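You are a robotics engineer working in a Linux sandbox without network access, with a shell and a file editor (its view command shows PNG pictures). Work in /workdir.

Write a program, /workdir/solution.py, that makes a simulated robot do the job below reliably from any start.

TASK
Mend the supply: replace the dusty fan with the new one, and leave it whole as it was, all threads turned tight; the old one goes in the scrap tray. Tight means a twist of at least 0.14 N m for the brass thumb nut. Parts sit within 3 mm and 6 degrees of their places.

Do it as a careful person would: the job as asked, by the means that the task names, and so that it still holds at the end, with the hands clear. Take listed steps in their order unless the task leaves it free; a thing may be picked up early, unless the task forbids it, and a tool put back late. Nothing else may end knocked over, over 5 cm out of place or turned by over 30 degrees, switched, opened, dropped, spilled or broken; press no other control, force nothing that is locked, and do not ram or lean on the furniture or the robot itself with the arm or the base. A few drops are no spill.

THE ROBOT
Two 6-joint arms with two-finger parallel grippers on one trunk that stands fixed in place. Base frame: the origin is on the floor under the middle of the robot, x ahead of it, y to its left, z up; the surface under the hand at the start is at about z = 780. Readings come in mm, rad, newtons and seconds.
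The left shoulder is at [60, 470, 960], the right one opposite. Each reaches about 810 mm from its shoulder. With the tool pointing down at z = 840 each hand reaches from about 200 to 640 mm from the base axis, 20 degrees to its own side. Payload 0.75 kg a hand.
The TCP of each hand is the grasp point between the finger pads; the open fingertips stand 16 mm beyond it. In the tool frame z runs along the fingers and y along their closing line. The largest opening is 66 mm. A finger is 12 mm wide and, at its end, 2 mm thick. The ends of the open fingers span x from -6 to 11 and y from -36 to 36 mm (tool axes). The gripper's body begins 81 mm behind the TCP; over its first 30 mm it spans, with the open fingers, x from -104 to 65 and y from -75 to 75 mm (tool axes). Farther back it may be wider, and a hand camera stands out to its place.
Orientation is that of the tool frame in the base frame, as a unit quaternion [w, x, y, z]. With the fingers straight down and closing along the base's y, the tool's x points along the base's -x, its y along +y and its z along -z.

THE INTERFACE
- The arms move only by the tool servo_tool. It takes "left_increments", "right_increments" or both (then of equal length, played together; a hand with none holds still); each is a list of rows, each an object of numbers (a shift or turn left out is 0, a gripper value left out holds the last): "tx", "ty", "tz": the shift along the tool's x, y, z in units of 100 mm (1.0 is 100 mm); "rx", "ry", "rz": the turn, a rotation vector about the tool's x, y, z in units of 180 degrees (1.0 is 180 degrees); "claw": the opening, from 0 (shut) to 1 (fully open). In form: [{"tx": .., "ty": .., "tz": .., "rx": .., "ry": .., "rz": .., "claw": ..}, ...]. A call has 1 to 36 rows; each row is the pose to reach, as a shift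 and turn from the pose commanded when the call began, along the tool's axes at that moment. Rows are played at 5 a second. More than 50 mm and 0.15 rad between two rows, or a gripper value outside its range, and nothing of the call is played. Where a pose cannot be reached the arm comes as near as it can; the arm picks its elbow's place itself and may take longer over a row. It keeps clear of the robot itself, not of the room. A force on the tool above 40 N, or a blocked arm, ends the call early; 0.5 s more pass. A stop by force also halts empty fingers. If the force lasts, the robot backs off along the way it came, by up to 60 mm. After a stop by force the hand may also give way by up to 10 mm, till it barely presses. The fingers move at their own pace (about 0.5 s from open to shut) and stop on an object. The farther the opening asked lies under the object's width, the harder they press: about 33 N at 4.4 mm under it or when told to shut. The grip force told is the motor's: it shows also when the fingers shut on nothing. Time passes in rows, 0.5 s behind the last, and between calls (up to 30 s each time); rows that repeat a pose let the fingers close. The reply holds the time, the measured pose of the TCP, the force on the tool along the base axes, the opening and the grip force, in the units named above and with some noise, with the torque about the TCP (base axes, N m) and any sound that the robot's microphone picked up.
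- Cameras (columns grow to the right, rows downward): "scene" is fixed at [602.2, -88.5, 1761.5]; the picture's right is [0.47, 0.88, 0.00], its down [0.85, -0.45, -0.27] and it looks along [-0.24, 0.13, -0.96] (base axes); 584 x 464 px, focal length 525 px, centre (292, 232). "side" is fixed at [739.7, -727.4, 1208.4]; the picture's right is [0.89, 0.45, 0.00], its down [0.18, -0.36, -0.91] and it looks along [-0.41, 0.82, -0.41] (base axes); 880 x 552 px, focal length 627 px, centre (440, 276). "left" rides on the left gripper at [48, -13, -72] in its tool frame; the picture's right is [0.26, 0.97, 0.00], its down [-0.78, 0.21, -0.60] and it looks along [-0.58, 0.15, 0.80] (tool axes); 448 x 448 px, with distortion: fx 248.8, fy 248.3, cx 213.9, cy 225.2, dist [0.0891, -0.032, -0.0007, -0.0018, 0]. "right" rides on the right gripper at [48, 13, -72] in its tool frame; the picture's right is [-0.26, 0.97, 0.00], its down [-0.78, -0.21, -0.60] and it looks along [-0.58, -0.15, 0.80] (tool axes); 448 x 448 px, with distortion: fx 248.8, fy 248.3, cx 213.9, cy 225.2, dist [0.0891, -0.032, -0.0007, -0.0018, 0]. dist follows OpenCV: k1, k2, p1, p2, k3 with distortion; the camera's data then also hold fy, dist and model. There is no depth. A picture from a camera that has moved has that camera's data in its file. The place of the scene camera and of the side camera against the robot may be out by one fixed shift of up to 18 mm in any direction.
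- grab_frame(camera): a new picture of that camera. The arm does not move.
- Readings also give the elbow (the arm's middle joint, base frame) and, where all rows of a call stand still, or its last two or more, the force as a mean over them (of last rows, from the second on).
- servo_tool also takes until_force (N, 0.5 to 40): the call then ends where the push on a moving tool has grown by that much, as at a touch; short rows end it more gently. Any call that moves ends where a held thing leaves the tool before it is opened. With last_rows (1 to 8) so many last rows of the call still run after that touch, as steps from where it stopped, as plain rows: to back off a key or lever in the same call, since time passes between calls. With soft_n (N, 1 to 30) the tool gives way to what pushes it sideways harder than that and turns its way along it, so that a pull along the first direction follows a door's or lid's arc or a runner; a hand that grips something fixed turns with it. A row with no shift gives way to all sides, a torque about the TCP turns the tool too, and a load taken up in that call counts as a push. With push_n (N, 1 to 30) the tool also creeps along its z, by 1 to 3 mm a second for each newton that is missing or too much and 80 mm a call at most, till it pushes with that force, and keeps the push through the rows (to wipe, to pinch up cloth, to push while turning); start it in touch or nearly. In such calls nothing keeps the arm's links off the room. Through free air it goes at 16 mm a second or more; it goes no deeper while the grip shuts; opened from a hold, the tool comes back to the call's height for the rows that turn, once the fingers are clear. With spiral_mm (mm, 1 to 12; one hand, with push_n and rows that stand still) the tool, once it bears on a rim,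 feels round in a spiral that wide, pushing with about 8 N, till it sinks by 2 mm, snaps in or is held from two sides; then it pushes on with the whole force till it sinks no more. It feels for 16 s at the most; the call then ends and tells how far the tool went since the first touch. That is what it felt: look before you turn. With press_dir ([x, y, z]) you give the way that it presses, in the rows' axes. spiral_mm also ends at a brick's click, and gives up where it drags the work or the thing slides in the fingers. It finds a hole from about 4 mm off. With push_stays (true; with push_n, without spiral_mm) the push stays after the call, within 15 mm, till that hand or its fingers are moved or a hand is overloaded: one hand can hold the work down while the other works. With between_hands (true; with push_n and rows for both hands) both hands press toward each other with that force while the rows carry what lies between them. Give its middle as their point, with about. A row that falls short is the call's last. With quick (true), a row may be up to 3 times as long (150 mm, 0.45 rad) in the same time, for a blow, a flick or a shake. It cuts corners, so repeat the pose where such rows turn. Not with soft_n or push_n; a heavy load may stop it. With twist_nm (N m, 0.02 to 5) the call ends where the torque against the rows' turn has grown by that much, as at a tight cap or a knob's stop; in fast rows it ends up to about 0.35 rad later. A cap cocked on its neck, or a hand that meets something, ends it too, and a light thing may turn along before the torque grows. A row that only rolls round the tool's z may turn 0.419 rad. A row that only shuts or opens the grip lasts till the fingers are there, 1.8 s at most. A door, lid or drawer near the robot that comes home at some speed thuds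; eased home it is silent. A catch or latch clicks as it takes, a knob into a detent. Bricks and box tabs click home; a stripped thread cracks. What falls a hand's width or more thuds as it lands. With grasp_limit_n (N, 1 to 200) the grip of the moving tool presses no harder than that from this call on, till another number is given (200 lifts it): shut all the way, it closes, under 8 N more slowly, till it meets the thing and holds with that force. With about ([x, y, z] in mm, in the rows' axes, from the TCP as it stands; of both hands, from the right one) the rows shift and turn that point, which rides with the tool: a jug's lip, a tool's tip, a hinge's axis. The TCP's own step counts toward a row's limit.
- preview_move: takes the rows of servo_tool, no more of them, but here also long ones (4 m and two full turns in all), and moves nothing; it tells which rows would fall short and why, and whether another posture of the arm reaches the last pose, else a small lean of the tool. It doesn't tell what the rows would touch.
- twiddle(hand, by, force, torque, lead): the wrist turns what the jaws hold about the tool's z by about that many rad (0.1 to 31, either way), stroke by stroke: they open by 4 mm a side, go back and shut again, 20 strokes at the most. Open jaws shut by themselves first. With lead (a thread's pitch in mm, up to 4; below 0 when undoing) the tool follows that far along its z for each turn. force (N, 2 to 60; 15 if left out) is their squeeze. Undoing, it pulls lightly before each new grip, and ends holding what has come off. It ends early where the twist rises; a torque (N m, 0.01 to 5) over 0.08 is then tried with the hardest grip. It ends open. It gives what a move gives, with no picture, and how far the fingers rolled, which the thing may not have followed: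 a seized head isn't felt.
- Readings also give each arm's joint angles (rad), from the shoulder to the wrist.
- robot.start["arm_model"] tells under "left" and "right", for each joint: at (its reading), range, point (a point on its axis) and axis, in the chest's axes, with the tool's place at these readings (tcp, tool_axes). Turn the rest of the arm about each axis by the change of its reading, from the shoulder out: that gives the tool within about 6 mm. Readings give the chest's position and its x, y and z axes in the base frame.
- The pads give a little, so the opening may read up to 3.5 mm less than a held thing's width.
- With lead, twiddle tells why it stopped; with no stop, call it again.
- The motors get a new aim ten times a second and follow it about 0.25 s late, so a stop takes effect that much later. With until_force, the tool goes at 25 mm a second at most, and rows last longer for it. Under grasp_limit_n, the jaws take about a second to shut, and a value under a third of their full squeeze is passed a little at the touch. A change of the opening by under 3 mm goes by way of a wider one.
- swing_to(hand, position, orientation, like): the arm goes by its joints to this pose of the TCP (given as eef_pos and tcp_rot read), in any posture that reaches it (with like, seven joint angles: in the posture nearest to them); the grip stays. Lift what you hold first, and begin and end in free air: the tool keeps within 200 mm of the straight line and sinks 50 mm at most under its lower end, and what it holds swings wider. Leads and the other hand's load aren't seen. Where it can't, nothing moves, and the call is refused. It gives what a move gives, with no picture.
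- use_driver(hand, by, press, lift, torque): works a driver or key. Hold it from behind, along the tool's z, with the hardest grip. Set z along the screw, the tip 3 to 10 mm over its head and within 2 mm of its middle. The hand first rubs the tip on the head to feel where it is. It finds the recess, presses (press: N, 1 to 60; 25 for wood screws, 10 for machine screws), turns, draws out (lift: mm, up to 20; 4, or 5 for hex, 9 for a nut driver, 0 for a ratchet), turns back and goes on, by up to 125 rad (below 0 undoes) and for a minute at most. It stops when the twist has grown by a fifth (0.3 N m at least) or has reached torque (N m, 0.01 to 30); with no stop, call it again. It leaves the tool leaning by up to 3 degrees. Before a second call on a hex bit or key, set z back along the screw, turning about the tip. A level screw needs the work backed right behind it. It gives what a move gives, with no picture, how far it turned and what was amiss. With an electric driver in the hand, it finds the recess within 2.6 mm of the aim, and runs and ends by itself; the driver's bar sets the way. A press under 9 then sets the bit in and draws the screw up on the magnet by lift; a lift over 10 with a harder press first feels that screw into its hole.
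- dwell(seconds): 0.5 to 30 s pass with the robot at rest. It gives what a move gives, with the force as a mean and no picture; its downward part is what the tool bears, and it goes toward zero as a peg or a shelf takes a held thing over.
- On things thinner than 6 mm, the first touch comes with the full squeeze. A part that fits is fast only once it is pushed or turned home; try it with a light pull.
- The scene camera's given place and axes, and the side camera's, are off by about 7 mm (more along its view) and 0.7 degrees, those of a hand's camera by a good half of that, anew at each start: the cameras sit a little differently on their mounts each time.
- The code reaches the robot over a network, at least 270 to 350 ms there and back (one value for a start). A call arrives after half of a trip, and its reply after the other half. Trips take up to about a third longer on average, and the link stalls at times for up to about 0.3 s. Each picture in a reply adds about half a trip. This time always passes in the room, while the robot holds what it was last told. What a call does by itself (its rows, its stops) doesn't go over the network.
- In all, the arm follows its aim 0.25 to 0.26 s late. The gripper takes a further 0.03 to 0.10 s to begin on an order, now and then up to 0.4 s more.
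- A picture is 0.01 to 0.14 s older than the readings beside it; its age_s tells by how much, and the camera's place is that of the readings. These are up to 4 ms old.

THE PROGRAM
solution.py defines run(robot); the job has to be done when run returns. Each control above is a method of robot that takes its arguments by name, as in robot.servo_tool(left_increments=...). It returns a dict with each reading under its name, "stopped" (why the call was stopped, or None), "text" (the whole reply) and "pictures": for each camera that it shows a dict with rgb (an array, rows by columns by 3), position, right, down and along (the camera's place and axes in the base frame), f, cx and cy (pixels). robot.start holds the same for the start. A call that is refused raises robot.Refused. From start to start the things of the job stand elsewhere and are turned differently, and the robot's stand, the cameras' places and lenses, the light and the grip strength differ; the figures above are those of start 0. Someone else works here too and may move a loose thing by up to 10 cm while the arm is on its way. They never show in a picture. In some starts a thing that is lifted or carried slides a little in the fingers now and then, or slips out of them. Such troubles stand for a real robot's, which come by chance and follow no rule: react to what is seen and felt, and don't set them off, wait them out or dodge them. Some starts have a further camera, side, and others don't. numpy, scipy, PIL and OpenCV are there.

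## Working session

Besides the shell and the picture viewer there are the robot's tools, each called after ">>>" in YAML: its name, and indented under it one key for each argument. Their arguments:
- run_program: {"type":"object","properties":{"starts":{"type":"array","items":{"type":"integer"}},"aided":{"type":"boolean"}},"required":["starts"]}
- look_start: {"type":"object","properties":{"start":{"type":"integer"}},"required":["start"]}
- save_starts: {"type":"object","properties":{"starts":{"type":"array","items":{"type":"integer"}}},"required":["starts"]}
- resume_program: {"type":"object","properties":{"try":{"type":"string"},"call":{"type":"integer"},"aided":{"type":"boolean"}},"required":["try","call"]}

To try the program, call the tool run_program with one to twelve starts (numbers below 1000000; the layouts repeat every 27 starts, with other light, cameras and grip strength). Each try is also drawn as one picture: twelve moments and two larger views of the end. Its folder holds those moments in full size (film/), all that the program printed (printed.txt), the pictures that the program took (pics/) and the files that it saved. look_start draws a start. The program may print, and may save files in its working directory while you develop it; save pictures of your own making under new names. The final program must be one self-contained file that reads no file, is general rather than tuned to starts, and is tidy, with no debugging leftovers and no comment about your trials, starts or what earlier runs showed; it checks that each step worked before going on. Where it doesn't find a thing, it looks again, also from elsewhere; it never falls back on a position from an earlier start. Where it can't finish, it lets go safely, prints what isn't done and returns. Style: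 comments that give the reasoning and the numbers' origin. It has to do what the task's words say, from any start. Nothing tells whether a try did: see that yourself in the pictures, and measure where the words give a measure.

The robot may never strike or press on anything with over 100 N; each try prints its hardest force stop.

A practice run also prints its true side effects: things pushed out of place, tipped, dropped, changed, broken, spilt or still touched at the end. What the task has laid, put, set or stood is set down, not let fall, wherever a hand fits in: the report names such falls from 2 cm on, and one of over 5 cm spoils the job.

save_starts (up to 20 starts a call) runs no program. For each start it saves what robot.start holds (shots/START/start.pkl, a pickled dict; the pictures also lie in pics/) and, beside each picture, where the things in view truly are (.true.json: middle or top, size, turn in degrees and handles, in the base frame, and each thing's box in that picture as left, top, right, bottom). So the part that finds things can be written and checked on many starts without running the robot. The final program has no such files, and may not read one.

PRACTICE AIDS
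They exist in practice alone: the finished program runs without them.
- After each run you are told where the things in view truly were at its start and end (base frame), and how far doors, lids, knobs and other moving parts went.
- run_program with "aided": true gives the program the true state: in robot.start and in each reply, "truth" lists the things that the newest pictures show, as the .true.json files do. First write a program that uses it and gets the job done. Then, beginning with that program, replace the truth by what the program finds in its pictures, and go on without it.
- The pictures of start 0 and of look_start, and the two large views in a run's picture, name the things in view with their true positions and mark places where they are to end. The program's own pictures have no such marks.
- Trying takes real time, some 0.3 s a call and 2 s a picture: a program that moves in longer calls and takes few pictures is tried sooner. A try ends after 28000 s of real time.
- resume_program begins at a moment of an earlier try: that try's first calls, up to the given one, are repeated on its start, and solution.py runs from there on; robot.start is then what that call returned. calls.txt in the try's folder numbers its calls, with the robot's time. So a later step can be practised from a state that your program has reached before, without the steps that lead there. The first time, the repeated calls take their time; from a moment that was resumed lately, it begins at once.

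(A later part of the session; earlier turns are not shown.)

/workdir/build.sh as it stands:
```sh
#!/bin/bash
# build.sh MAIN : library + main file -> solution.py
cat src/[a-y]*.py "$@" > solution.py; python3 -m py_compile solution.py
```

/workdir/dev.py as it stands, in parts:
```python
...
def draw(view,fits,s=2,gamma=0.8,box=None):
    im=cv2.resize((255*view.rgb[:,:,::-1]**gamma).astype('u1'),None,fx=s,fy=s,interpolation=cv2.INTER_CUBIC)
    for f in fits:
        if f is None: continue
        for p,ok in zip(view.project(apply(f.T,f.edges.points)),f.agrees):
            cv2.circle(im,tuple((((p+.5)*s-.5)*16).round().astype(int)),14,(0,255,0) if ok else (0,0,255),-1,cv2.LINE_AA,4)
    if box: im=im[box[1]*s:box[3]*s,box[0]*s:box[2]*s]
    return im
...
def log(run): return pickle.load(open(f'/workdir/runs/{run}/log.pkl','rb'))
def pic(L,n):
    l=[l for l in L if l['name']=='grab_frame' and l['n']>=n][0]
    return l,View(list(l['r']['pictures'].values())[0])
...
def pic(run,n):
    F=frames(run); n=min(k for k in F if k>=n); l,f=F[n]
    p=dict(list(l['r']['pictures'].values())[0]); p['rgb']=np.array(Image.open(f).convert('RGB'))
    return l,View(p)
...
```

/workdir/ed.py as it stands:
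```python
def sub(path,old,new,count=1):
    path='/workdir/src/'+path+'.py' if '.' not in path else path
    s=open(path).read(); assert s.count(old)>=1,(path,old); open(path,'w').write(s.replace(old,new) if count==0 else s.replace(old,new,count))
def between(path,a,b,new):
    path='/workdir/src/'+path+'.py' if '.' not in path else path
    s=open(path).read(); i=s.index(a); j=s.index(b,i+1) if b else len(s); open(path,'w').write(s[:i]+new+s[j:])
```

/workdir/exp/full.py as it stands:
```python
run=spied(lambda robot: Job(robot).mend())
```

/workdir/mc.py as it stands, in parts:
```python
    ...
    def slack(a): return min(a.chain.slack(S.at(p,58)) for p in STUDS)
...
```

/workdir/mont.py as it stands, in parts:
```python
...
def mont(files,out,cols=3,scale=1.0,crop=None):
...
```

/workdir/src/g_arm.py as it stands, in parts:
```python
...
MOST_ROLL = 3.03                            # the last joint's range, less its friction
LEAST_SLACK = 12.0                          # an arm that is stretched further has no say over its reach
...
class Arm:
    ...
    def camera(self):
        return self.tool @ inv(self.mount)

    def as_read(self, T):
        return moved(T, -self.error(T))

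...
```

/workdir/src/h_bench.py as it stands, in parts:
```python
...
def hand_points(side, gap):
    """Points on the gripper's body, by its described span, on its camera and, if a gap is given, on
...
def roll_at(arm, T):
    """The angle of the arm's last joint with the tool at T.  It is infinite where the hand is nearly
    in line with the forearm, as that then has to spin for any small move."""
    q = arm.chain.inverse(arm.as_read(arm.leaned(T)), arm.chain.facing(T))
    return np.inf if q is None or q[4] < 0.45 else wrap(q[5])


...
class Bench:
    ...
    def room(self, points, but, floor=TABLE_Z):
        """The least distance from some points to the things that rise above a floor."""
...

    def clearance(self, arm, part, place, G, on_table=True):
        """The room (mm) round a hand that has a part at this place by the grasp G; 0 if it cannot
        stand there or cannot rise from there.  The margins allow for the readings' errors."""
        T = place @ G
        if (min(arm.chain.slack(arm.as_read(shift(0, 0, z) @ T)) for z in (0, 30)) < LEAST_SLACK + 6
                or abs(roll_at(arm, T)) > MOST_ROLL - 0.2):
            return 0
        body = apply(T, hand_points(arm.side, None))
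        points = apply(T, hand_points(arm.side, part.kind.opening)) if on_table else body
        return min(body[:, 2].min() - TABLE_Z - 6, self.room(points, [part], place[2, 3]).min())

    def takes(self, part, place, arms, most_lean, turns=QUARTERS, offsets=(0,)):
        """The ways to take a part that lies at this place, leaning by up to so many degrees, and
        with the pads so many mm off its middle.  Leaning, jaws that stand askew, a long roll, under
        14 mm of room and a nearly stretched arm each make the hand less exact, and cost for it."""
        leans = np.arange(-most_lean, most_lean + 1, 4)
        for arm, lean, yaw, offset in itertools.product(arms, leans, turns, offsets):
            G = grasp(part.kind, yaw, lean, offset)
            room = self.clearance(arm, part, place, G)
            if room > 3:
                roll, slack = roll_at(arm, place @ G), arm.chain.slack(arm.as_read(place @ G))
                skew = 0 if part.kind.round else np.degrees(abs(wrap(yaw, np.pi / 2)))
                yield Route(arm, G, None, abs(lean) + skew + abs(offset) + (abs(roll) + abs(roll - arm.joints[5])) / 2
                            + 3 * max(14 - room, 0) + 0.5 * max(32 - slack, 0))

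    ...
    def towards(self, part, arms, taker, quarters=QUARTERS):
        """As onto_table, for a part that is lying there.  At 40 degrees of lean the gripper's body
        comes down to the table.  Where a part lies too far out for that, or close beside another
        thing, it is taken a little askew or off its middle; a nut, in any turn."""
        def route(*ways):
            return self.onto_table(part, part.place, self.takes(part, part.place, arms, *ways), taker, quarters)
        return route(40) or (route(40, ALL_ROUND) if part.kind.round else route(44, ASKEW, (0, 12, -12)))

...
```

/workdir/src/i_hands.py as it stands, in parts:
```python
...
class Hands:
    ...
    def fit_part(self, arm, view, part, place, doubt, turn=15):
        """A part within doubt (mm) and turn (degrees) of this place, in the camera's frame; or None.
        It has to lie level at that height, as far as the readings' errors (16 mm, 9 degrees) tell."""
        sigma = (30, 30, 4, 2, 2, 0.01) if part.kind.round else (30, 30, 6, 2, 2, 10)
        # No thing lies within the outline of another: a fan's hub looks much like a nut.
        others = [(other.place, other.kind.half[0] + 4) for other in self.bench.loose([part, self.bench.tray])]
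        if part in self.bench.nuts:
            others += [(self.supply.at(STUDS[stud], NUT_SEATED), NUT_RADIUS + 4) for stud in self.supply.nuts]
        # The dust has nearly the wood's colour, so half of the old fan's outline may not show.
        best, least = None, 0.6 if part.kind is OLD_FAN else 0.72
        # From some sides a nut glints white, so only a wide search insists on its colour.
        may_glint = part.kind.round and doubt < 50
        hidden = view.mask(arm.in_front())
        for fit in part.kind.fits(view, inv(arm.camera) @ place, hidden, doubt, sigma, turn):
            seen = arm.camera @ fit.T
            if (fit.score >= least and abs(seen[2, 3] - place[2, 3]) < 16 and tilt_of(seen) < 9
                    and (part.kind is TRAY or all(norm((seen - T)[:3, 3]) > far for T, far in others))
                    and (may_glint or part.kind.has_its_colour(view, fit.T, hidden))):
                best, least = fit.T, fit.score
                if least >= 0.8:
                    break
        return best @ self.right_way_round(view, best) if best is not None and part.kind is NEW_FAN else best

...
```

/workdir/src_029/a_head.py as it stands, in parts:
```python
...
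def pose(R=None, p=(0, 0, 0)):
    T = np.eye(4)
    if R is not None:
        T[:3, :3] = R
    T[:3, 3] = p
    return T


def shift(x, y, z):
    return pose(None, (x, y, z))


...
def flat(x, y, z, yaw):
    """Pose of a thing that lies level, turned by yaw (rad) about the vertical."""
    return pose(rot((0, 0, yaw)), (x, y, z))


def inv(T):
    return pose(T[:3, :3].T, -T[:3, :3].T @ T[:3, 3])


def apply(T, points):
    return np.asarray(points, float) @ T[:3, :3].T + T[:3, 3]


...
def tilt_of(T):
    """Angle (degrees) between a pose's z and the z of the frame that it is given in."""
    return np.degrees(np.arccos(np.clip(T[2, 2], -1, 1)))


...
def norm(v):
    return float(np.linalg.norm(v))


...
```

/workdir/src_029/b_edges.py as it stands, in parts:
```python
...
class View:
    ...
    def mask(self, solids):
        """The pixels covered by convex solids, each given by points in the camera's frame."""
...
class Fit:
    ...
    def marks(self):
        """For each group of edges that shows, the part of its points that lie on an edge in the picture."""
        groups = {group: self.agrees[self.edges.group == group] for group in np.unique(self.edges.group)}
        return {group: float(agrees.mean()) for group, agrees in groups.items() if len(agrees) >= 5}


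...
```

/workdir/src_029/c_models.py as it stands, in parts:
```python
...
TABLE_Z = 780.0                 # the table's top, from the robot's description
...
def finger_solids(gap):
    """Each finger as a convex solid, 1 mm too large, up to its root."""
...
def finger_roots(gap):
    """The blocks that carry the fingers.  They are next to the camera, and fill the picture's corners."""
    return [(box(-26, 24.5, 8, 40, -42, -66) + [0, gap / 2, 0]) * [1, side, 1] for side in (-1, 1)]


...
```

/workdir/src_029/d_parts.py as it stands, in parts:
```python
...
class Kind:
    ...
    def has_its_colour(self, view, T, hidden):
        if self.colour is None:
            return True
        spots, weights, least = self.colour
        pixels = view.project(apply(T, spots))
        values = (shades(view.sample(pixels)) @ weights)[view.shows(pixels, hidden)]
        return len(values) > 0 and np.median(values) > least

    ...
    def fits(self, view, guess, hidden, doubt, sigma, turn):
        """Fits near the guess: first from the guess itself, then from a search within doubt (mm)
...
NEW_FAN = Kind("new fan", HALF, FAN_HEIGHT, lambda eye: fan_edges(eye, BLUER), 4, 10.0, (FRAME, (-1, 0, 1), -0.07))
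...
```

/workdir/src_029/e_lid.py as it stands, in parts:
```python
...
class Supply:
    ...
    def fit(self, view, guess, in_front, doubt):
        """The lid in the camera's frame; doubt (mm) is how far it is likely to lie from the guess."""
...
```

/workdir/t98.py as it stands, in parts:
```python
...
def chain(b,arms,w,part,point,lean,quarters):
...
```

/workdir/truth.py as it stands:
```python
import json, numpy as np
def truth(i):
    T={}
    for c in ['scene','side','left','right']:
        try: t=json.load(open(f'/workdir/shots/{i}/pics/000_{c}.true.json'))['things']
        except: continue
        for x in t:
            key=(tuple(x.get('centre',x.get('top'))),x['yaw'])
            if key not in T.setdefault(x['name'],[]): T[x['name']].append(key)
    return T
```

View /workdir/v/m.png

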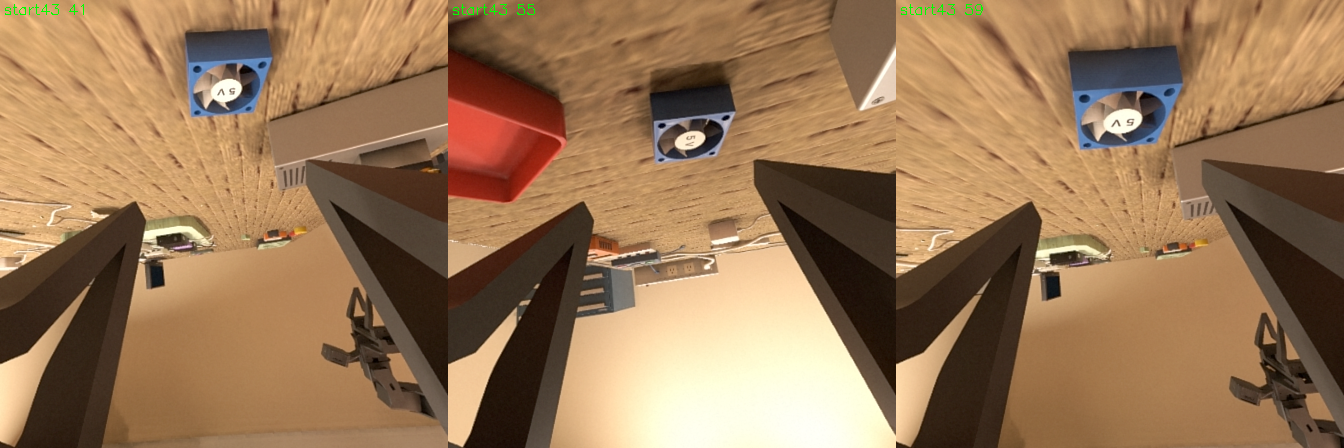

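```bash
cd /workdir && cat > t99.py <<'E'
from dev import *
run='033_start43'; L=log(run)
mount=[f['mount'] for l in L for f in l.get('fits',[]) if l['kw'].get('camera')=='right'][-1]
ims=[]
for n in (41,59):
    l,v=pic(run,n); r=[x['r'] for x in L if x['n']<n and 'right_eef_pos' in x['r']][-1]
    w,x,y,z=r['right_tcp_rot']; T=pose(Rotation.from_quat([x,y,z,w]).as_matrix(),r['right_eef_pos']); C=T@inv(mount)
    hidden=v.mask([apply(mount,s) for s in finger_solids(66)+finger_roots(66)])
    F=list(NEW_FAN.fits(v,inv(C)@flat(557,-38,780,np.radians(78)),hidden,45,(30,30,6,2,2,10),15))
    for f in F: 
        S=C@f.T; print(n,round(f.score,2),{k:round(x,2) for k,x in f.marks().items()},S[:3,3].round(1),round(tilt_of(S),1),NEW_FAN.has_its_colour(v,f.T,hidden))
    ims.append(draw(v,[max(F,key=lambda f:f.score)],s=4,box=(150,10,310,170)))
mont.mont(ims,'v/m.png',2,1)
E
python t99.py; cat src/b_edges.py | sed -n 120,265p
```

```text
41 0.22 {np.str_('holes'): 0.18, np.str_('label'): 0.21, np.str_('outline'): 0.41} [558.6 -36.5 778.2] 1.2 False
41 0.92 {np.str_('holes'): 0.89, np.str_('label'): 1.0, np.str_('outline'): 0.96} [551.4 -43.  762.9] 4.3 True
41 0.4 {np.str_('holes'): 0.49, np.str_('label'): 0.29, np.str_('outline'): 0.76} [551.3 -45.3 764.3] 1.7 True
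41 0.26 {np.str_('holes'): 0.38, np.str_('label'): 0.14, np.str_('outline'): 0.61} [554.6 -66.7 782.4] 7.6 True
41 0.22 {np.str_('holes'): 0.25, np.str_('label'): 0.14, np.str_('outline'): 0.51} [554.  -65.6 780.2] 2.1 True
41 0.22 {np.str_('holes'): 0.28, np.str_('label'): 0.18, np.str_('outline'): 0.33} [557.1 -61.6 784.5] 3.3 False
59 0.16 {np.str_('holes'): 0.32, np.str_('label'): 0.14, np.str_('outline'): 0.12} [557.5 -33.8 776.5] 2.1 False
59 0.92 {np.str_('holes'): 0.89, np.str_('label'): 1.0, np.str_('outline'): 0.99} [550.8 -39.7 765.8] 4.3 True
59 0.92 {np.str_('holes'): 0.89, np.str_('label'): 1.0, np.str_('outline'): 0.99} [550.8 -39.7 765.8] 4.3 True
59 0.24 {np.str_('holes'): 0.19, np.str_('label'): 0.25, np.str_('outline'): 0.46} [553.1 -62.1 779. ] 1.6 True
59 0.24 {np.str_('holes'): 0.32, np.str_('label'): 0.14, np.str_('outline'): 0.57} [548.3 -53.4 774.3] 3.1 True
59 0.23 {np.str_('holes'): 0.33, np.str_('label'): 0.14, np.str_('outline'): 0.5} [551.6 -50.9 772. ] 2.1 True
        return pixels, normals * np.where(np.sum(normals * across, 1) < 0, -1, 1)[:, None]

    def visible(self, view, T, hidden=None):
        return self.where(view.shows(view.project(apply(T, self.points)), hidden, 3))


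def edge_strength(view, edges, pixels, normals, offsets):
    """How well the picture shows each edge, at some offsets (px) along the edge's normal.

    The step in colour is taken over 1.5 px, about the lenses' blur, as a mean over 3 px of the edge."""
    along = normals[:, ::-1] * [1, -1]
    grid = (pixels[:, None, None, None] + offsets[:, None, None, None] * normals[:, None, None, None]
            + np.array([-0.75, 0.75])[:, None, None] * normals[:, None, None, None]
            + np.array([-1.0, 0, 1])[:, None] * along[:, None, None, None])
    colours = view.sample(grid)
    step = colours[:, :, 1].mean(2) - colours[:, :, 0].mean(2)
    drift = colours[:, :, :, 2].mean(2) - colours[:, :, :, 0].mean(2)
    signed = np.einsum("nsc,nc->ns", step, edges.contrast)
    strength = np.where(edges.contrast.any(1)[:, None], signed, np.linalg.norm(step, axis=2))
    # An edge that runs across the expected one, such as the wood's grain, counts for less.
    return strength - 0.5 * np.linalg.norm(drift, axis=2), strength


def match_edges(view, edges, T, reach, least=0.02):
    """For each point the best edge within reach (px): its pixel, the normal, and if there is one.

    A step under least is the camera's grain.  A parabola through the peak places the edge between pixels."""
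    pixels, normals = edges.in_picture(view, T)
    reach = np.broadcast_to(reach, len(pixels))[:, None]
    most = int(2 * reach.max()) + 1
    offsets = np.arange(-most, most + 1) / 2
    quality, strength = edge_strength(view, edges, pixels, normals, offsets)
    before, middle, after = strength[:, :-2], strength[:, 1:-1], strength[:, 2:]
    peaks = (middle >= before) & (middle > after) & (quality[:, 1:-1] > least) & (np.abs(offsets[1:-1]) <= reach)
    score = np.where(peaks, quality[:, 1:-1] / (1 + (offsets[1:-1] / reach) ** 2), 0)
    best = score.argmax(1)
    a, b, c = (v[np.arange(len(best)), best] for v in (before, middle, after))
    offset = offsets[1:-1][best] + 0.25 * (a - c) / np.minimum(a - 2 * b + c, -1e-6)
    return pixels + offset[:, None] * normals, normals, score.max(1) > 0


class Fit:
    """A fitted pose in the camera's frame, with what speaks for it."""

    def __init__(self, T, edges, agrees):
        self.T, self.edges, self.agrees = T, edges, agrees
        self.score = 0.0        # from 0 to 1; set by whoever knows which edges matter
        self.count = int(agrees.sum())

    def marks(self):
        """For each group of edges that shows, the part of its points that lie on an edge in the picture."""
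        groups = {group: self.agrees[self.edges.group == group] for group in np.unique(self.edges.group)}
        return {group: float(agrees.mean()) for group, agrees in groups.items() if len(agrees) >= 5}


def fit_edges(view, edges, T, sigma, hidden=None, reaches=(4, 3, 2, 1.5), prior=None):
    """Moves the pose T till the edges lie on those in the picture.

    sigma (six numbers, mm and degrees, in the thing's own axes) is how far the pose may be from
    the prior; it holds the directions that the visible edges leave open.  The edges are sought
    anew within each of the reaches (px), and four Gauss-Newton steps follow each time."""
    prior = T if prior is None else prior
    weight = 1 / (np.asarray(sigma, float) * [1, 1, 1, np.pi / 180, np.pi / 180, np.pi / 180]) ** 2
    nudges = [from_small(v) for v in np.eye(6) * 1e-4]
    for reach in reaches:
        seen = edges.visible(view, T, hidden)
        if len(seen.points) < 8:
            return Fit(T, seen, np.zeros(len(seen.points), bool))
        rough = seen.rough * view.f[0] / np.maximum(apply(T, seen.points)[:, 2], 50)
        targets, normals, found = match_edges(view, seen, T, reach + rough)

        def misses(candidate):
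            return np.sum((view.project(apply(candidate, seen.points)) - targets) * normals, 1)

        for _ in range(4):
            miss = misses(T)
            slopes = np.stack([misses(T @ nudge) - miss for nudge in nudges], 1) / 1e-4
            # Neighbouring points share their errors, so each counts as good to 1 px at best.
            trust = found / (1 + (miss / (0.3 * reach + rough / 2)) ** 2) / (1 + 3 * rough ** 2)
            information = slopes.T @ (trust[:, None] * slopes) + np.diag(weight)
            T = T @ from_small(-np.linalg.solve(information,
                                                slopes.T @ (trust * miss) + weight * small(inv(prior) @ T)))
    # A sharp edge is placed to about 0.3 px, so one that is 0.7 px off is another edge.
    return Fit(T, seen, found & (np.abs(misses(T)) < np.hypot(0.7, 1.4 * rough)))


class Chart:
    """A picture redrawn on a plane, for a coarse search: there a thing keeps its shape as it moves."""

    def __init__(self, view, plane, half, hidden=None):
        self.plane, self.eye = plane, inv(plane)[:3, 3]
        self.step = 1.4 * norm(self.eye) / view.f[0]        # mm for a cell, a little over a pixel
        self.middle = int(half / self.step)
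        x, y = np.meshgrid(*[np.arange(-self.middle, self.middle + 1) * self.step] * 2)
        pixels = view.project(apply(plane, np.stack([x, y, 0 * x], -1)))
        self.rgb = view.sample(pixels, cv2.GaussianBlur(view.rgb, (0, 0), 0.7))
        self.seen = view.shows(pixels, hidden)
        self.slopes = [cv2.Sobel(self.rgb, cv2.CV_32F, *d, scale=1 / 8) for d in ((1, 0), (0, 1))]
        self.votes = {}

    def cells(self, points):
        """Where points in the plane's frame appear in the chart (column, row)."""
        seen_at = self.eye + (points - self.eye) * (self.eye[2] / (self.eye[2] - points[..., 2:]))
        return seen_at[..., :2] / self.step + self.middle

    def votes_for(self, direction, contrast):
        """From 0 to 1 for each cell: is there an edge with this normal (in 16ths of a turn) near by?"""
        key = (direction, *contrast)
        if key not in self.votes:
            c, s = np.float32([np.cos(direction * np.pi / 8), np.sin(direction * np.pi / 8)])
            across = c * self.slopes[0] + s * self.slopes[1]
            along = np.linalg.norm(s * self.slopes[0] - c * self.slopes[1], axis=2)
            strength = across @ contrast.astype(np.float32) if contrast.any() else np.linalg.norm(across, axis=2)
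            # Beyond the grain (0.025) a strong edge has no more say than a faint one.
            votes = np.clip((strength - along) / (np.abs(strength) + 0.025), 0, 1) * self.seen
            self.votes[key] = (votes + cv2.dilate(votes, np.ones((3, 3)))) / 2
        return self.votes[key]

    def search(self, edges, poses, reach, count=1):
        """Slides the thing from each pose by up to reach (mm) in the plane; the best places first.
        Places within 4 cells of each other lead to the same fit, and count as one."""
        reach, found = int(reach / self.step), []
        for T in poses:
            local = inv(self.plane) @ T
            points = apply(local, edges.points)
            cells = self.cells(points)
            along, across = (self.cells(points + 0.1 * d @ local[:3, :3].T) - cells
                             for d in (edges.along, edges.across))
            normals = along[:, ::-1] * [1, -1]
            normals *= np.sign(np.sum(normals * across, 1))[:, None]
            directions = np.round(np.arctan2(normals[:, 1], normals[:, 0]) * 8 / np.pi).astype(int) % 16
            total = np.zeros((2 * reach + 1,) * 2, np.float32)
            for (u, v), direction, contrast in zip(cells.round().astype(int), directions, edges.contrast):
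                if reach <= min(u, v) and max(u, v) <= 2 * self.middle - reach:
                    total += self.votes_for(direction, contrast)[v - reach:v + reach + 1, u - reach:u + reach + 1]
            scale = self.step * (1 - points[:, 2].mean() / self.eye[2])
            for _ in range(count):
                v, u = np.unravel_index(total.argmax(), total.shape)
                found.append((total[v, u], self.plane @ shift((u - reach) * scale, (v - reach) * scale, 0) @ local))
                cv2.circle(total, (int(u), int(v)), 4, 0, -1)
        found.sort(key=lambda pair: -pair[0])
        distinct = []
        for _, T in found:
            if all(norm(T[:3, 3] - other[:3, 3]) > 4 * self.step for other in distinct):
                distinct.append(T)
        return distinct[:count]
```

View /workdir/v/m.png

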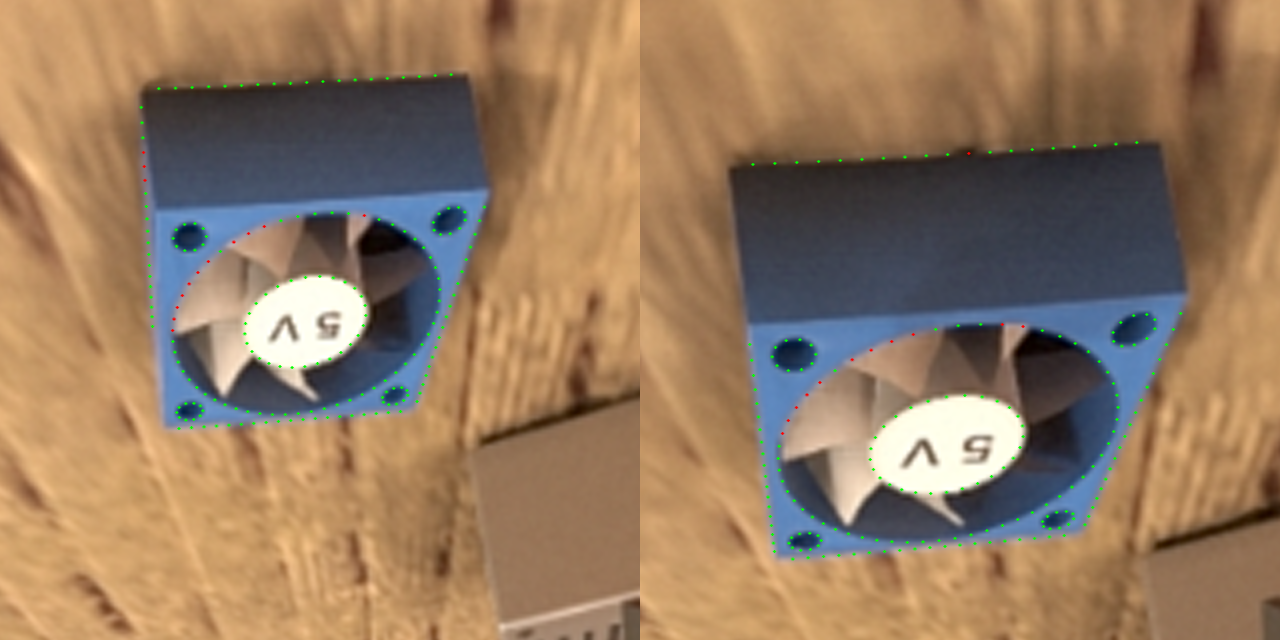

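```bash
cd /workdir && python - <<'E'
from ed import *
sub('i_hands','''        It has to lie level at that height, as far as the readings' errors (16 mm, 9 degrees) tell."""''','''        It has to lie level at that height, as far as the readings' errors tell: they may be out by
        9 degrees, and by 14 mm and a further tenth of the way across from the camera."""''')
sub('i_hands','''            seen = arm.camera @ fit.T
            if (fit.score >= least and abs(seen[2, 3] - place[2, 3]) < 16 and tilt_of(seen) < 9
''','''            seen = arm.camera @ fit.T
            leeway = 14 + 0.1 * norm((seen - arm.camera)[:2, 3])
            if (fit.score >= least and abs(seen[2, 3] - place[2, 3]) < leeway and tilt_of(seen) < 9
''')
between('h_bench','    def clearance(self','    def takes(self','''    def clearance(self, arm, part, place, G, on_table=True):
        """The room (mm) round a hand that has a part at this place by the grasp G; 0 if it cannot
        stand there or cannot rise from there.  The margins allow for the readings' errors."""
        T = place @ G
        if (min(arm.chain.slack(arm.as_read(shift(0, 0, z) @ T)) for z in (0, 30)) < LEAST_SLACK + 6
                or abs(roll_at(arm, T)) > MOST_ROLL - 0.2):
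            return 0
        body = apply(T, hand_points(arm.side, None))
        points = apply(T, hand_points(arm.side, part.kind.opening)) if on_table else body
        return self.room(points, [part], place[2, 3]).min() if body[:, 2].min() > TABLE_Z + 8 else 0

''')
sub('h_bench','''        14 mm of room and a nearly stretched arm each make the hand less exact, and cost for it."""
        leans = np.arange(-most_lean, most_lean + 1, 4)''','''        14 mm of room and a nearly stretched arm each make the hand less exact, and cost for it.
        With its camera up, the hand's body comes within 16 mm of the table at 40 degrees."""
        leans = np.arange(-most_lean, min(most_lean, 40) + 1, 4)''')
sub('h_bench','''        """As onto_table, for a part that is lying there.  At 40 degrees of lean the gripper's body
        comes down to the table.  Where a part lies too far out for that, or close beside another
        thing, it is taken a little askew or off its middle; a nut, in any turn."""''','''        """As onto_table, for a part that is lying there.  Where it lies too far out for a square grasp,
        or close beside another thing, it is taken a little askew or off its middle; a nut, in any turn."""''')
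E
python t98.py 0 > /tmp/o0 & python t98.py 1 > /tmp/o1; wait; tail -qn1 /tmp/o0 /tmp/o1; ./build.sh exp/spy.py exp/full.py; ./lint.sh
```

```text
Counter({'fan': 294, 'nut': 252, 'guard': 126, 'fan bad': 6, 'guard bad': 0, 'nut bad': 0})
Counter({'fan': 273, 'nut': 234, 'guard': 117, 'fan bad': 6, 'guard bad': 0, 'nut bad': 0})
undefined attrs {'sum'}
undefined names {'Rotation', 'refusal', 'trouble', 'sys', 'pickle', 'cv2', 'np', 'itertools', 'collections', 'contextlib', 'traceback'}
unused {'__getattr__'}
```

>>> run_program:
  starts: [169,174,175,176,178,180,182,186,187,191,196,219]
  aided: false

```text
start 169: the program ran to its end; ended at 1112 s after 640 calls; force stops 0; side effects: none; picture: runs/034_start169/film.png
truly, at the start (base frame, mm): power supply middle [433.0, 80.0, 822.0], turned -95.0 degrees; new fan middle [541.0, 27.0, 790.0], turned 2.0 degrees; fan guard middle [431.0, 55.0, 853.0], turned -95.0 degrees; brass thumb nut middle [413.0, 77.0, 864.0], turned -95.0 degrees; brass thumb nut middle [449.0, 33.0, 864.0], turned -95.0 degrees; dusty fan middle [431.0, 55.0, 840.0], turned -95.0 degrees; scrap top [515.0, -147.0, 784.0], turned -107.0 degrees; scrap tray middle [515.0, -147.0, 794.0], turned -107.0 degrees
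truly, at the end (base frame, mm): power supply middle [414.0, 80.0, 822.0], turned -95.0 degrees; new fan middle [412.0, 55.0, 840.0], turned -95.0 degrees; fan guard middle [412.0, 56.0, 853.0], turned -95.0 degrees; brass thumb nut middle [394.0, 77.0, 864.0], turned 40.0 degrees; brass thumb nut middle [431.0, 34.0, 864.0], turned 124.0 degrees; dusty fan middle [515.0, -150.0, 794.0], turned 72.0 degrees; scrap top [515.0, -147.0, 784.0], turned -107.0 degrees; scrap tray middle [515.0, -147.0, 794.0], turned -107.0 degrees
truly, parts that move: node 4 power button slides from 0 (shut) to 1 (open) mm: -0 at the start, -0 to -0 on the way, -0 at the end
The supply is mended.

start 174: the program ran to its end; ended at 983 s after 515 calls; force stops 0; side effects: none; picture: runs/034_start174/film.png
truly, at the start (base frame, mm): power supply middle [437.0, 83.0, 822.0], turned -133.0 degrees; new fan middle [353.0, -91.0, 790.0], turned -50.0 degrees; fan guard middle [420.0, 65.0, 853.0], turned -133.0 degrees; brass thumb nut middle [419.0, 93.0, 864.0], turned -133.0 degrees; brass thumb nut middle [422.0, 36.0, 864.0], turned -133.0 degrees; dusty fan middle [420.0, 65.0, 840.0], turned -133.0 degrees; scrap top [425.0, -257.0, 784.0], turned -65.0 degrees; scrap tray middle [425.0, -257.0, 794.0], turned -65.0 degrees
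truly, at the end (base frame, mm): power supply middle [437.0, 83.0, 822.0], turned -133.0 degrees; new fan middle [420.0, 65.0, 840.0], turned -132.0 degrees; fan guard middle [420.0, 64.0, 853.0], turned -132.0 degrees; brass thumb nut middle [419.0, 93.0, 864.0], turned 137.0 degrees; brass thumb nut middle [421.0, 36.0, 864.0], turned 7.0 degrees; dusty fan middle [422.0, -257.0, 794.0], turned 115.0 degrees; scrap top [425.0, -257.0, 784.0], turned -65.0 degrees; scrap tray middle [425.0, -257.0, 794.0], turned -65.0 degrees
The supply is mended.

start 175: the program ran to its end; ended at 808 s after 406 calls; force stops 0; side effects: none; picture: runs/034_start175/film.png
truly, at the start (base frame, mm): power supply middle [329.0, -46.0, 822.0], turned -119.0 degrees; new fan middle [520.0, 168.0, 790.0], turned -30.0 degrees; fan guard middle [317.0, -68.0, 853.0], turned -119.0 degrees; brass thumb nut middle [309.0, -41.0, 864.0], turned -119.0 degrees; brass thumb nut middle [324.0, -95.0, 864.0], turned -119.0 degrees; dusty fan middle [317.0, -68.0, 840.0], turned -119.0 degrees; scrap top [516.0, -75.0, 784.0], turned -48.0 degrees; scrap tray middle [516.0, -75.0, 794.0], turned -48.0 degrees
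truly, at the end (base frame, mm): power supply middle [329.0, -47.0, 822.0], turned -119.0 degrees; new fan middle [317.0, -69.0, 840.0], turned -120.0 degrees; fan guard middle [351.0, -171.0, 792.0], turned -137.0 degrees; brass thumb nut middle [377.0, -179.0, 787.0], turned -1.0 degrees; brass thumb nut middle [297.0, -200.0, 787.0], turned -94.0 degrees; dusty fan middle [512.0, -75.0, 794.0], turned -48.0 degrees; scrap top [516.0, -75.0, 784.0], turned -48.0 degrees
truly, parts that move: test key slides from 0 (shut) to 2 (open) mm: -0 at the start, -0 to -0 on the way, -0 at the end
Trouble at 'mount the guard': the guard slipped out of the right hand.
Trouble at 'mount the guard': the guard is not to be seen.
Trouble at 'mount the guard': the guard is not to be seen.
Trouble at 'mount the guard': the guard is not to be seen.
Trouble at 'mount the guard': the guard is not to be seen.
Trouble at 'mount the guard': the guard is not to be seen.
Trouble at 'mount the guard': the guard is not to be seen.
Not done: mount the guard, put on the near nut, put on the far nut, tighten the far nut, tighten the near nut.

start 176: the program ran to its end; ended at 906 s after 476 calls; force stops 0; side effects: none; picture: runs/034_start176/film.png
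truly, at the start (base frame, mm): power supply middle [421.0, -10.0, 822.0], turned -66.0 degrees; new fan middle [440.0, 197.0, 790.0], turned 109.0 degrees; fan guard middle [431.0, -33.0, 853.0], turned -66.0 degrees; brass thumb nut middle [405.0, -23.0, 864.0], turned -66.0 degrees; brass thumb nut middle [458.0, -43.0, 864.0], turned -66.0 degrees; dusty fan middle [431.0, -33.0, 840.0], turned -66.0 degrees; scrap top [390.0, -239.0, 784.0], turned -127.0 degrees; scrap tray middle [390.0, -239.0, 794.0], turned -127.0 degrees
truly, at the end (base frame, mm): power supply middle [406.0, -28.0, 822.0], turned -69.0 degrees; new fan middle [414.0, -51.0, 840.0], turned -69.0 degrees; fan guard middle [415.0, -51.0, 853.0], turned -69.0 degrees; brass thumb nut middle [389.0, -39.0, 864.0], turned 136.0 degrees; brass thumb nut middle [440.0, -62.0, 864.0], turned 155.0 degrees; dusty fan middle [389.0, -240.0, 794.0], turned 53.0 degrees; scrap top [390.0, -239.0, 784.0], turned -127.0 degrees; scrap tray middle [390.0, -239.0, 794.0], turned -127.0 degrees
truly, parts that move: test key slides from 0 (shut) to 2 (open) mm: -0 at the start, -0 to -0 on the way, -0 at the end
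The supply is mended.

start 178: the program ran to its end; ended at 1193 s after 628 calls; force stops 0; side effects: none; picture: runs/034_start178/film.png
truly, at the start (base frame, mm): power supply middle [441.0, 68.0, 822.0], turned -171.0 degrees; new fan middle [557.0, -38.0, 790.0], turned -12.0 degrees; fan guard middle [416.0, 64.0, 853.0], turned -171.0 degrees; brass thumb nut middle [432.0, 87.0, 864.0], turned -171.0 degrees; brass thumb nut middle [400.0, 41.0, 864.0], turned -171.0 degrees; dusty fan middle [416.0, 64.0, 840.0], turned -171.0 degrees; scrap top [494.0, -187.0, 784.0], turned 34.0 degrees; scrap tray middle [494.0, -187.0, 794.0], turned 34.0 degrees
truly, at the end (base frame, mm): power supply middle [435.0, 79.0, 822.0], turned -172.0 degrees; new fan middle [410.0, 76.0, 840.0], turned -173.0 degrees; fan guard middle [411.0, 75.0, 853.0], turned 7.0 degrees; brass thumb nut middle [428.0, 98.0, 864.0], turned 93.0 degrees; brass thumb nut middle [393.0, 54.0, 864.0], turned -139.0 degrees; dusty fan middle [492.0, -190.0, 794.0], turned 34.0 degrees; scrap top [494.0, -187.0, 784.0], turned 34.0 degrees; scrap tray middle [494.0, -187.0, 794.0], turned 34.0 degrees
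truly, parts that move: node 4 power button slides from 0 (shut) to 1 (open) mm: -0 at the start, -0 to -0 on the way, -0 at the end
Trouble at 'mount the guard': the guard slipped out of the left hand.
The supply is mended.

start 180: the program ran to its end; ended at 979 s after 497 calls; force stops 0; side effects: none; picture: runs/034_start180/film.png
truly, at the start (base frame, mm): power supply middle [377.0, -158.0, 822.0], turned -21.0 degrees; new fan middle [516.0, -30.0, 790.0], turned -113.0 degrees; fan guard middle [401.0, -167.0, 853.0], turned -21.0 degrees; brass thumb nut middle [375.0, -178.0, 864.0], turned -21.0 degrees; brass thumb nut middle [427.0, -156.0, 864.0], turned -21.0 degrees; dusty fan middle [401.0, -167.0, 840.0], turned -21.0 degrees; scrap top [393.0, -346.0, 784.0], turned -61.0 degrees; scrap tray middle [393.0, -346.0, 794.0], turned -61.0 degrees
truly, at the end (base frame, mm): power supply middle [378.0, -160.0, 822.0], turned -23.0 degrees; new fan middle [401.0, -169.0, 840.0], turned -23.0 degrees; fan guard middle [401.0, -169.0, 853.0], turned -23.0 degrees; brass thumb nut middle [375.0, -180.0, 864.0], turned -170.0 degrees; brass thumb nut middle [427.0, -159.0, 864.0], turned -155.0 degrees; dusty fan middle [393.0, -345.0, 794.0], turned -151.0 degrees; scrap top [393.0, -346.0, 784.0], turned -61.0 degrees; scrap tray middle [393.0, -346.0, 794.0], turned -61.0 degrees
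truly, parts that move: test key slides from 0 (shut) to 2 (open) mm: -0 at the start, -0 to -0 on the way, -0 at the end
The supply is mended.

start 182: the program ran to its end; ended at 961 s after 493 calls; force stops 0; side effects: none; picture: runs/034_start182/film.png
truly, at the start (base frame, mm): power supply middle [335.0, -3.0, 822.0], turned -122.0 degrees; new fan middle [505.0, -61.0, 790.0], turned -72.0 degrees; fan guard middle [322.0, -24.0, 853.0], turned -122.0 degrees; brass thumb nut middle [316.0, 4.0, 864.0], turned -122.0 degrees; brass thumb nut middle [328.0, -52.0, 864.0], turned -122.0 degrees; dusty fan middle [322.0, -24.0, 840.0], turned -122.0 degrees; scrap top [511.0, 58.0, 784.0], turned 177.0 degrees; scrap tray middle [511.0, 58.0, 794.0], turned 177.0 degrees
truly, at the end (base frame, mm): power supply middle [333.0, -6.0, 822.0], turned -119.0 degrees; new fan middle [321.0, -28.0, 840.0], turned -119.0 degrees; fan guard middle [320.0, -28.0, 853.0], turned -120.0 degrees; brass thumb nut middle [313.0, -1.0, 864.0], turned -90.0 degrees; brass thumb nut middle [328.0, -55.0, 864.0], turned 114.0 degrees; dusty fan middle [509.0, 56.0, 794.0], turned 177.0 degrees; scrap top [509.0, 58.0, 784.0], turned 177.0 degrees
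truly, parts that move: test key slides from 0 (shut) to 2 (open) mm: -0 at the start, -0 to -0 on the way, -0 at the end
Trouble at 'take off the guard': the guard slipped out of the right hand.
The supply is mended.

start 186: the program ran to its end; ended at 947 s after 501 calls; force stops 0; side effects: none; picture: runs/034_start186/film.png
truly, at the start (base frame, mm): power supply middle [459.0, -188.0, 822.0], turned -110.0 degrees; new fan middle [563.0, 1.0, 790.0], turned -47.0 degrees; fan guard middle [451.0, -211.0, 853.0], turned -110.0 degrees; brass thumb nut middle [439.0, -186.0, 864.0], turned -110.0 degrees; brass thumb nut middle [463.0, -237.0, 864.0], turned -110.0 degrees; dusty fan middle [451.0, -211.0, 840.0], turned -110.0 degrees; scrap top [616.0, -222.0, 784.0], turned 77.0 degrees; scrap tray middle [616.0, -222.0, 794.0], turned 77.0 degrees
truly, at the end (base frame, mm): power supply middle [458.0, -189.0, 822.0], turned -109.0 degrees; new fan middle [450.0, -212.0, 840.0], turned -109.0 degrees; fan guard middle [451.0, -212.0, 853.0], turned -109.0 degrees; brass thumb nut middle [437.0, -187.0, 864.0], turned 24.0 degrees; brass thumb nut middle [462.0, -238.0, 864.0], turned 103.0 degrees; dusty fan middle [616.0, -218.0, 794.0], turned 77.0 degrees; scrap top [616.0, -222.0, 784.0], turned 77.0 degrees; scrap tray middle [616.0, -222.0, 794.0], turned 77.0 degrees
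truly, parts that move: test key slides from 0 (shut) to 2 (open) mm: -0 at the start, -0 to -0 on the way, -0 at the end
The supply is mended.

start 187: the program ran to its end; ended at 1180 s after 683 calls; force stops 0; side effects: none; picture: runs/034_start187/film.png
truly, at the start (base frame, mm): power supply middle [484.0, 90.0, 822.0], turned -149.0 degrees; new fan middle [622.0, 176.0, 790.0], turned -87.0 degrees; fan guard middle [463.0, 78.0, 853.0], turned -149.0 degrees; brass thumb nut middle [470.0, 105.0, 864.0], turned -149.0 degrees; brass thumb nut middle [456.0, 50.0, 864.0], turned -149.0 degrees; dusty fan middle [463.0, 78.0, 840.0], turned -149.0 degrees; scrap top [357.0, -90.0, 784.0], turned 76.0 degrees; scrap tray middle [357.0, -90.0, 794.0], turned 76.0 degrees
truly, at the end (base frame, mm): power supply middle [478.0, 93.0, 822.0], turned -151.0 degrees; new fan middle [456.0, 80.0, 840.0], turned -151.0 degrees; fan guard middle [457.0, 81.0, 853.0], turned -151.0 degrees; brass thumb nut middle [464.0, 108.0, 864.0], turned 75.0 degrees; brass thumb nut middle [448.0, 54.0, 864.0], turned -108.0 degrees; dusty fan middle [358.0, -89.0, 794.0], turned 76.0 degrees; scrap top [357.0, -90.0, 784.0], turned 76.0 degrees; scrap tray middle [357.0, -90.0, 794.0], turned 76.0 degrees
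truly, parts that move: node 4 power button slides from 0 (shut) to 1 (open) mm: -0 at the start, -0 to -0 on the way, -0 at the end
Trouble at 'scrap the old fan': the dusty fan sticks on the studs.
The supply is mended.

start 191: the program ran to its end; ended at 924 s after 486 calls; force stops 0; side effects: none; picture: runs/034_start191/film.png
truly, at the start (base frame, mm): power supply middle [441.0, 145.0, 822.0], turned -108.0 degrees; new fan middle [601.0, 100.0, 790.0], turned 79.0 degrees; fan guard middle [433.0, 121.0, 853.0], turned -108.0 degrees; brass thumb nut middle [420.0, 146.0, 864.0], turned -108.0 degrees; brass thumb nut middle [446.0, 96.0, 864.0], turned -108.0 degrees; dusty fan middle [433.0, 121.0, 840.0], turned -108.0 degrees; scrap top [513.0, -25.0, 784.0], turned -89.0 degrees; scrap tray middle [513.0, -25.0, 794.0], turned -89.0 degrees
truly, at the end (base frame, mm): power supply middle [438.0, 144.0, 822.0], turned -110.0 degrees; new fan middle [429.0, 120.0, 840.0], turned -110.0 degrees; fan guard middle [430.0, 120.0, 853.0], turned -110.0 degrees; brass thumb nut middle [418.0, 146.0, 864.0], turned 96.0 degrees; brass thumb nut middle [441.0, 95.0, 864.0], turned 105.0 degrees; dusty fan middle [513.0, -23.0, 794.0], turned -111.0 degrees; scrap top [513.0, -25.0, 784.0], turned -89.0 degrees
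truly, parts that move: test key slides from 0 (shut) to 2 (open) mm: -0 at the start, -0 to -0 on the way, -0 at the end
The supply is mended.

start 196: the program ran to its end; ended at 462 s after 256 calls; force stops 0; side effects: none; picture: runs/034_start196/film.png
truly, at the start (base frame, mm): power supply middle [433.0, 80.0, 822.0], turned -95.0 degrees; new fan middle [541.0, 27.0, 790.0], turned 2.0 degrees; fan guard middle [431.0, 55.0, 853.0], turned -95.0 degrees; brass thumb nut middle [413.0, 77.0, 864.0], turned -95.0 degrees; brass thumb nut middle [449.0, 33.0, 864.0], turned -95.0 degrees; dusty fan middle [431.0, 55.0, 840.0], turned -95.0 degrees; scrap top [515.0, -147.0, 784.0], turned -107.0 degrees; scrap tray middle [515.0, -147.0, 794.0], turned -107.0 degrees
truly, at the end (base frame, mm): power supply middle [412.0, 100.0, 822.0], turned -97.0 degrees; new fan middle [541.0, 27.0, 790.0], turned 2.0 degrees; fan guard middle [409.0, 75.0, 853.0], turned -97.0 degrees; brass thumb nut middle [403.0, 111.0, 837.0], turned 24.0 degrees; brass thumb nut middle [304.0, 161.0, 787.0], turned -26.0 degrees; dusty fan middle [409.0, 75.0, 840.0], turned -97.0 degrees; scrap top [515.0, -147.0, 784.0], turned -107.0 degrees; scrap tray middle [515.0, -147.0, 794.0], turned -107.0 degrees
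truly, parts that move: test key slides from 0 (shut) to 2 (open) mm: -0 at the start, -0 to -0 on the way, -0 at the end
Trouble at 'take off the near nut': the thumb nut slipped out of the left hand.
Trouble at 'pick up the fallen thumb nut': no hand can get at the thumb nut.
Trouble at 'pick up the fallen thumb nut': no hand can get at the thumb nut.
Trouble at 'pick up the fallen thumb nut': no hand can get at the thumb nut.
Trouble at 'pick up the fallen thumb nut': no hand can get at the thumb nut.
Trouble at 'pick up the fallen thumb nut': no hand can get at the thumb nut.
Trouble at 'pick up the fallen thumb nut': no hand can get at the thumb nut.
Trouble at 'pick up the fallen thumb nut': no hand can get at the thumb nut.
Not done: pick up the fallen thumb nut, take off the guard, scrap the old fan, mount the new fan, mount the guard, put on the near nut, put on the far nut, tighten the far nut, tighten the near nut, put the supply back in its place.

start 219: the program ran to its end; ended at 1172 s after 651 calls; force stops 0; side effects: none; picture: runs/034_start219/film.png
truly, at the start (base frame, mm): power supply middle [493.0, 83.0, 822.0], turned -131.0 degrees; new fan middle [662.0, 143.0, 790.0], turned -126.0 degrees; fan guard middle [476.0, 64.0, 853.0], turned -131.0 degrees; brass thumb nut middle [475.0, 92.0, 864.0], turned -131.0 degrees; brass thumb nut middle [478.0, 36.0, 864.0], turned -131.0 degrees; dusty fan middle [476.0, 64.0, 840.0], turned -131.0 degrees; scrap top [549.0, -157.0, 784.0], turned -115.0 degrees; scrap tray middle [549.0, -157.0, 794.0], turned -115.0 degrees
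truly, at the end (base frame, mm): power supply middle [480.0, 85.0, 822.0], turned -132.0 degrees; new fan middle [464.0, 67.0, 840.0], turned -132.0 degrees; fan guard middle [463.0, 67.0, 853.0], turned -132.0 degrees; brass thumb nut middle [462.0, 95.0, 864.0], turned 88.0 degrees; brass thumb nut middle [465.0, 38.0, 864.0], turned -98.0 degrees; dusty fan middle [551.0, -160.0, 794.0], turned 156.0 degrees; scrap top [549.0, -157.0, 784.0], turned -115.0 degrees; scrap tray middle [549.0, -157.0, 794.0], turned -115.0 degrees
truly, parts that move: test key slides from 0 (shut) to 2 (open) mm: -0 at the start, -0 to -0 on the way, -0 at the end
The supply is mended.
```

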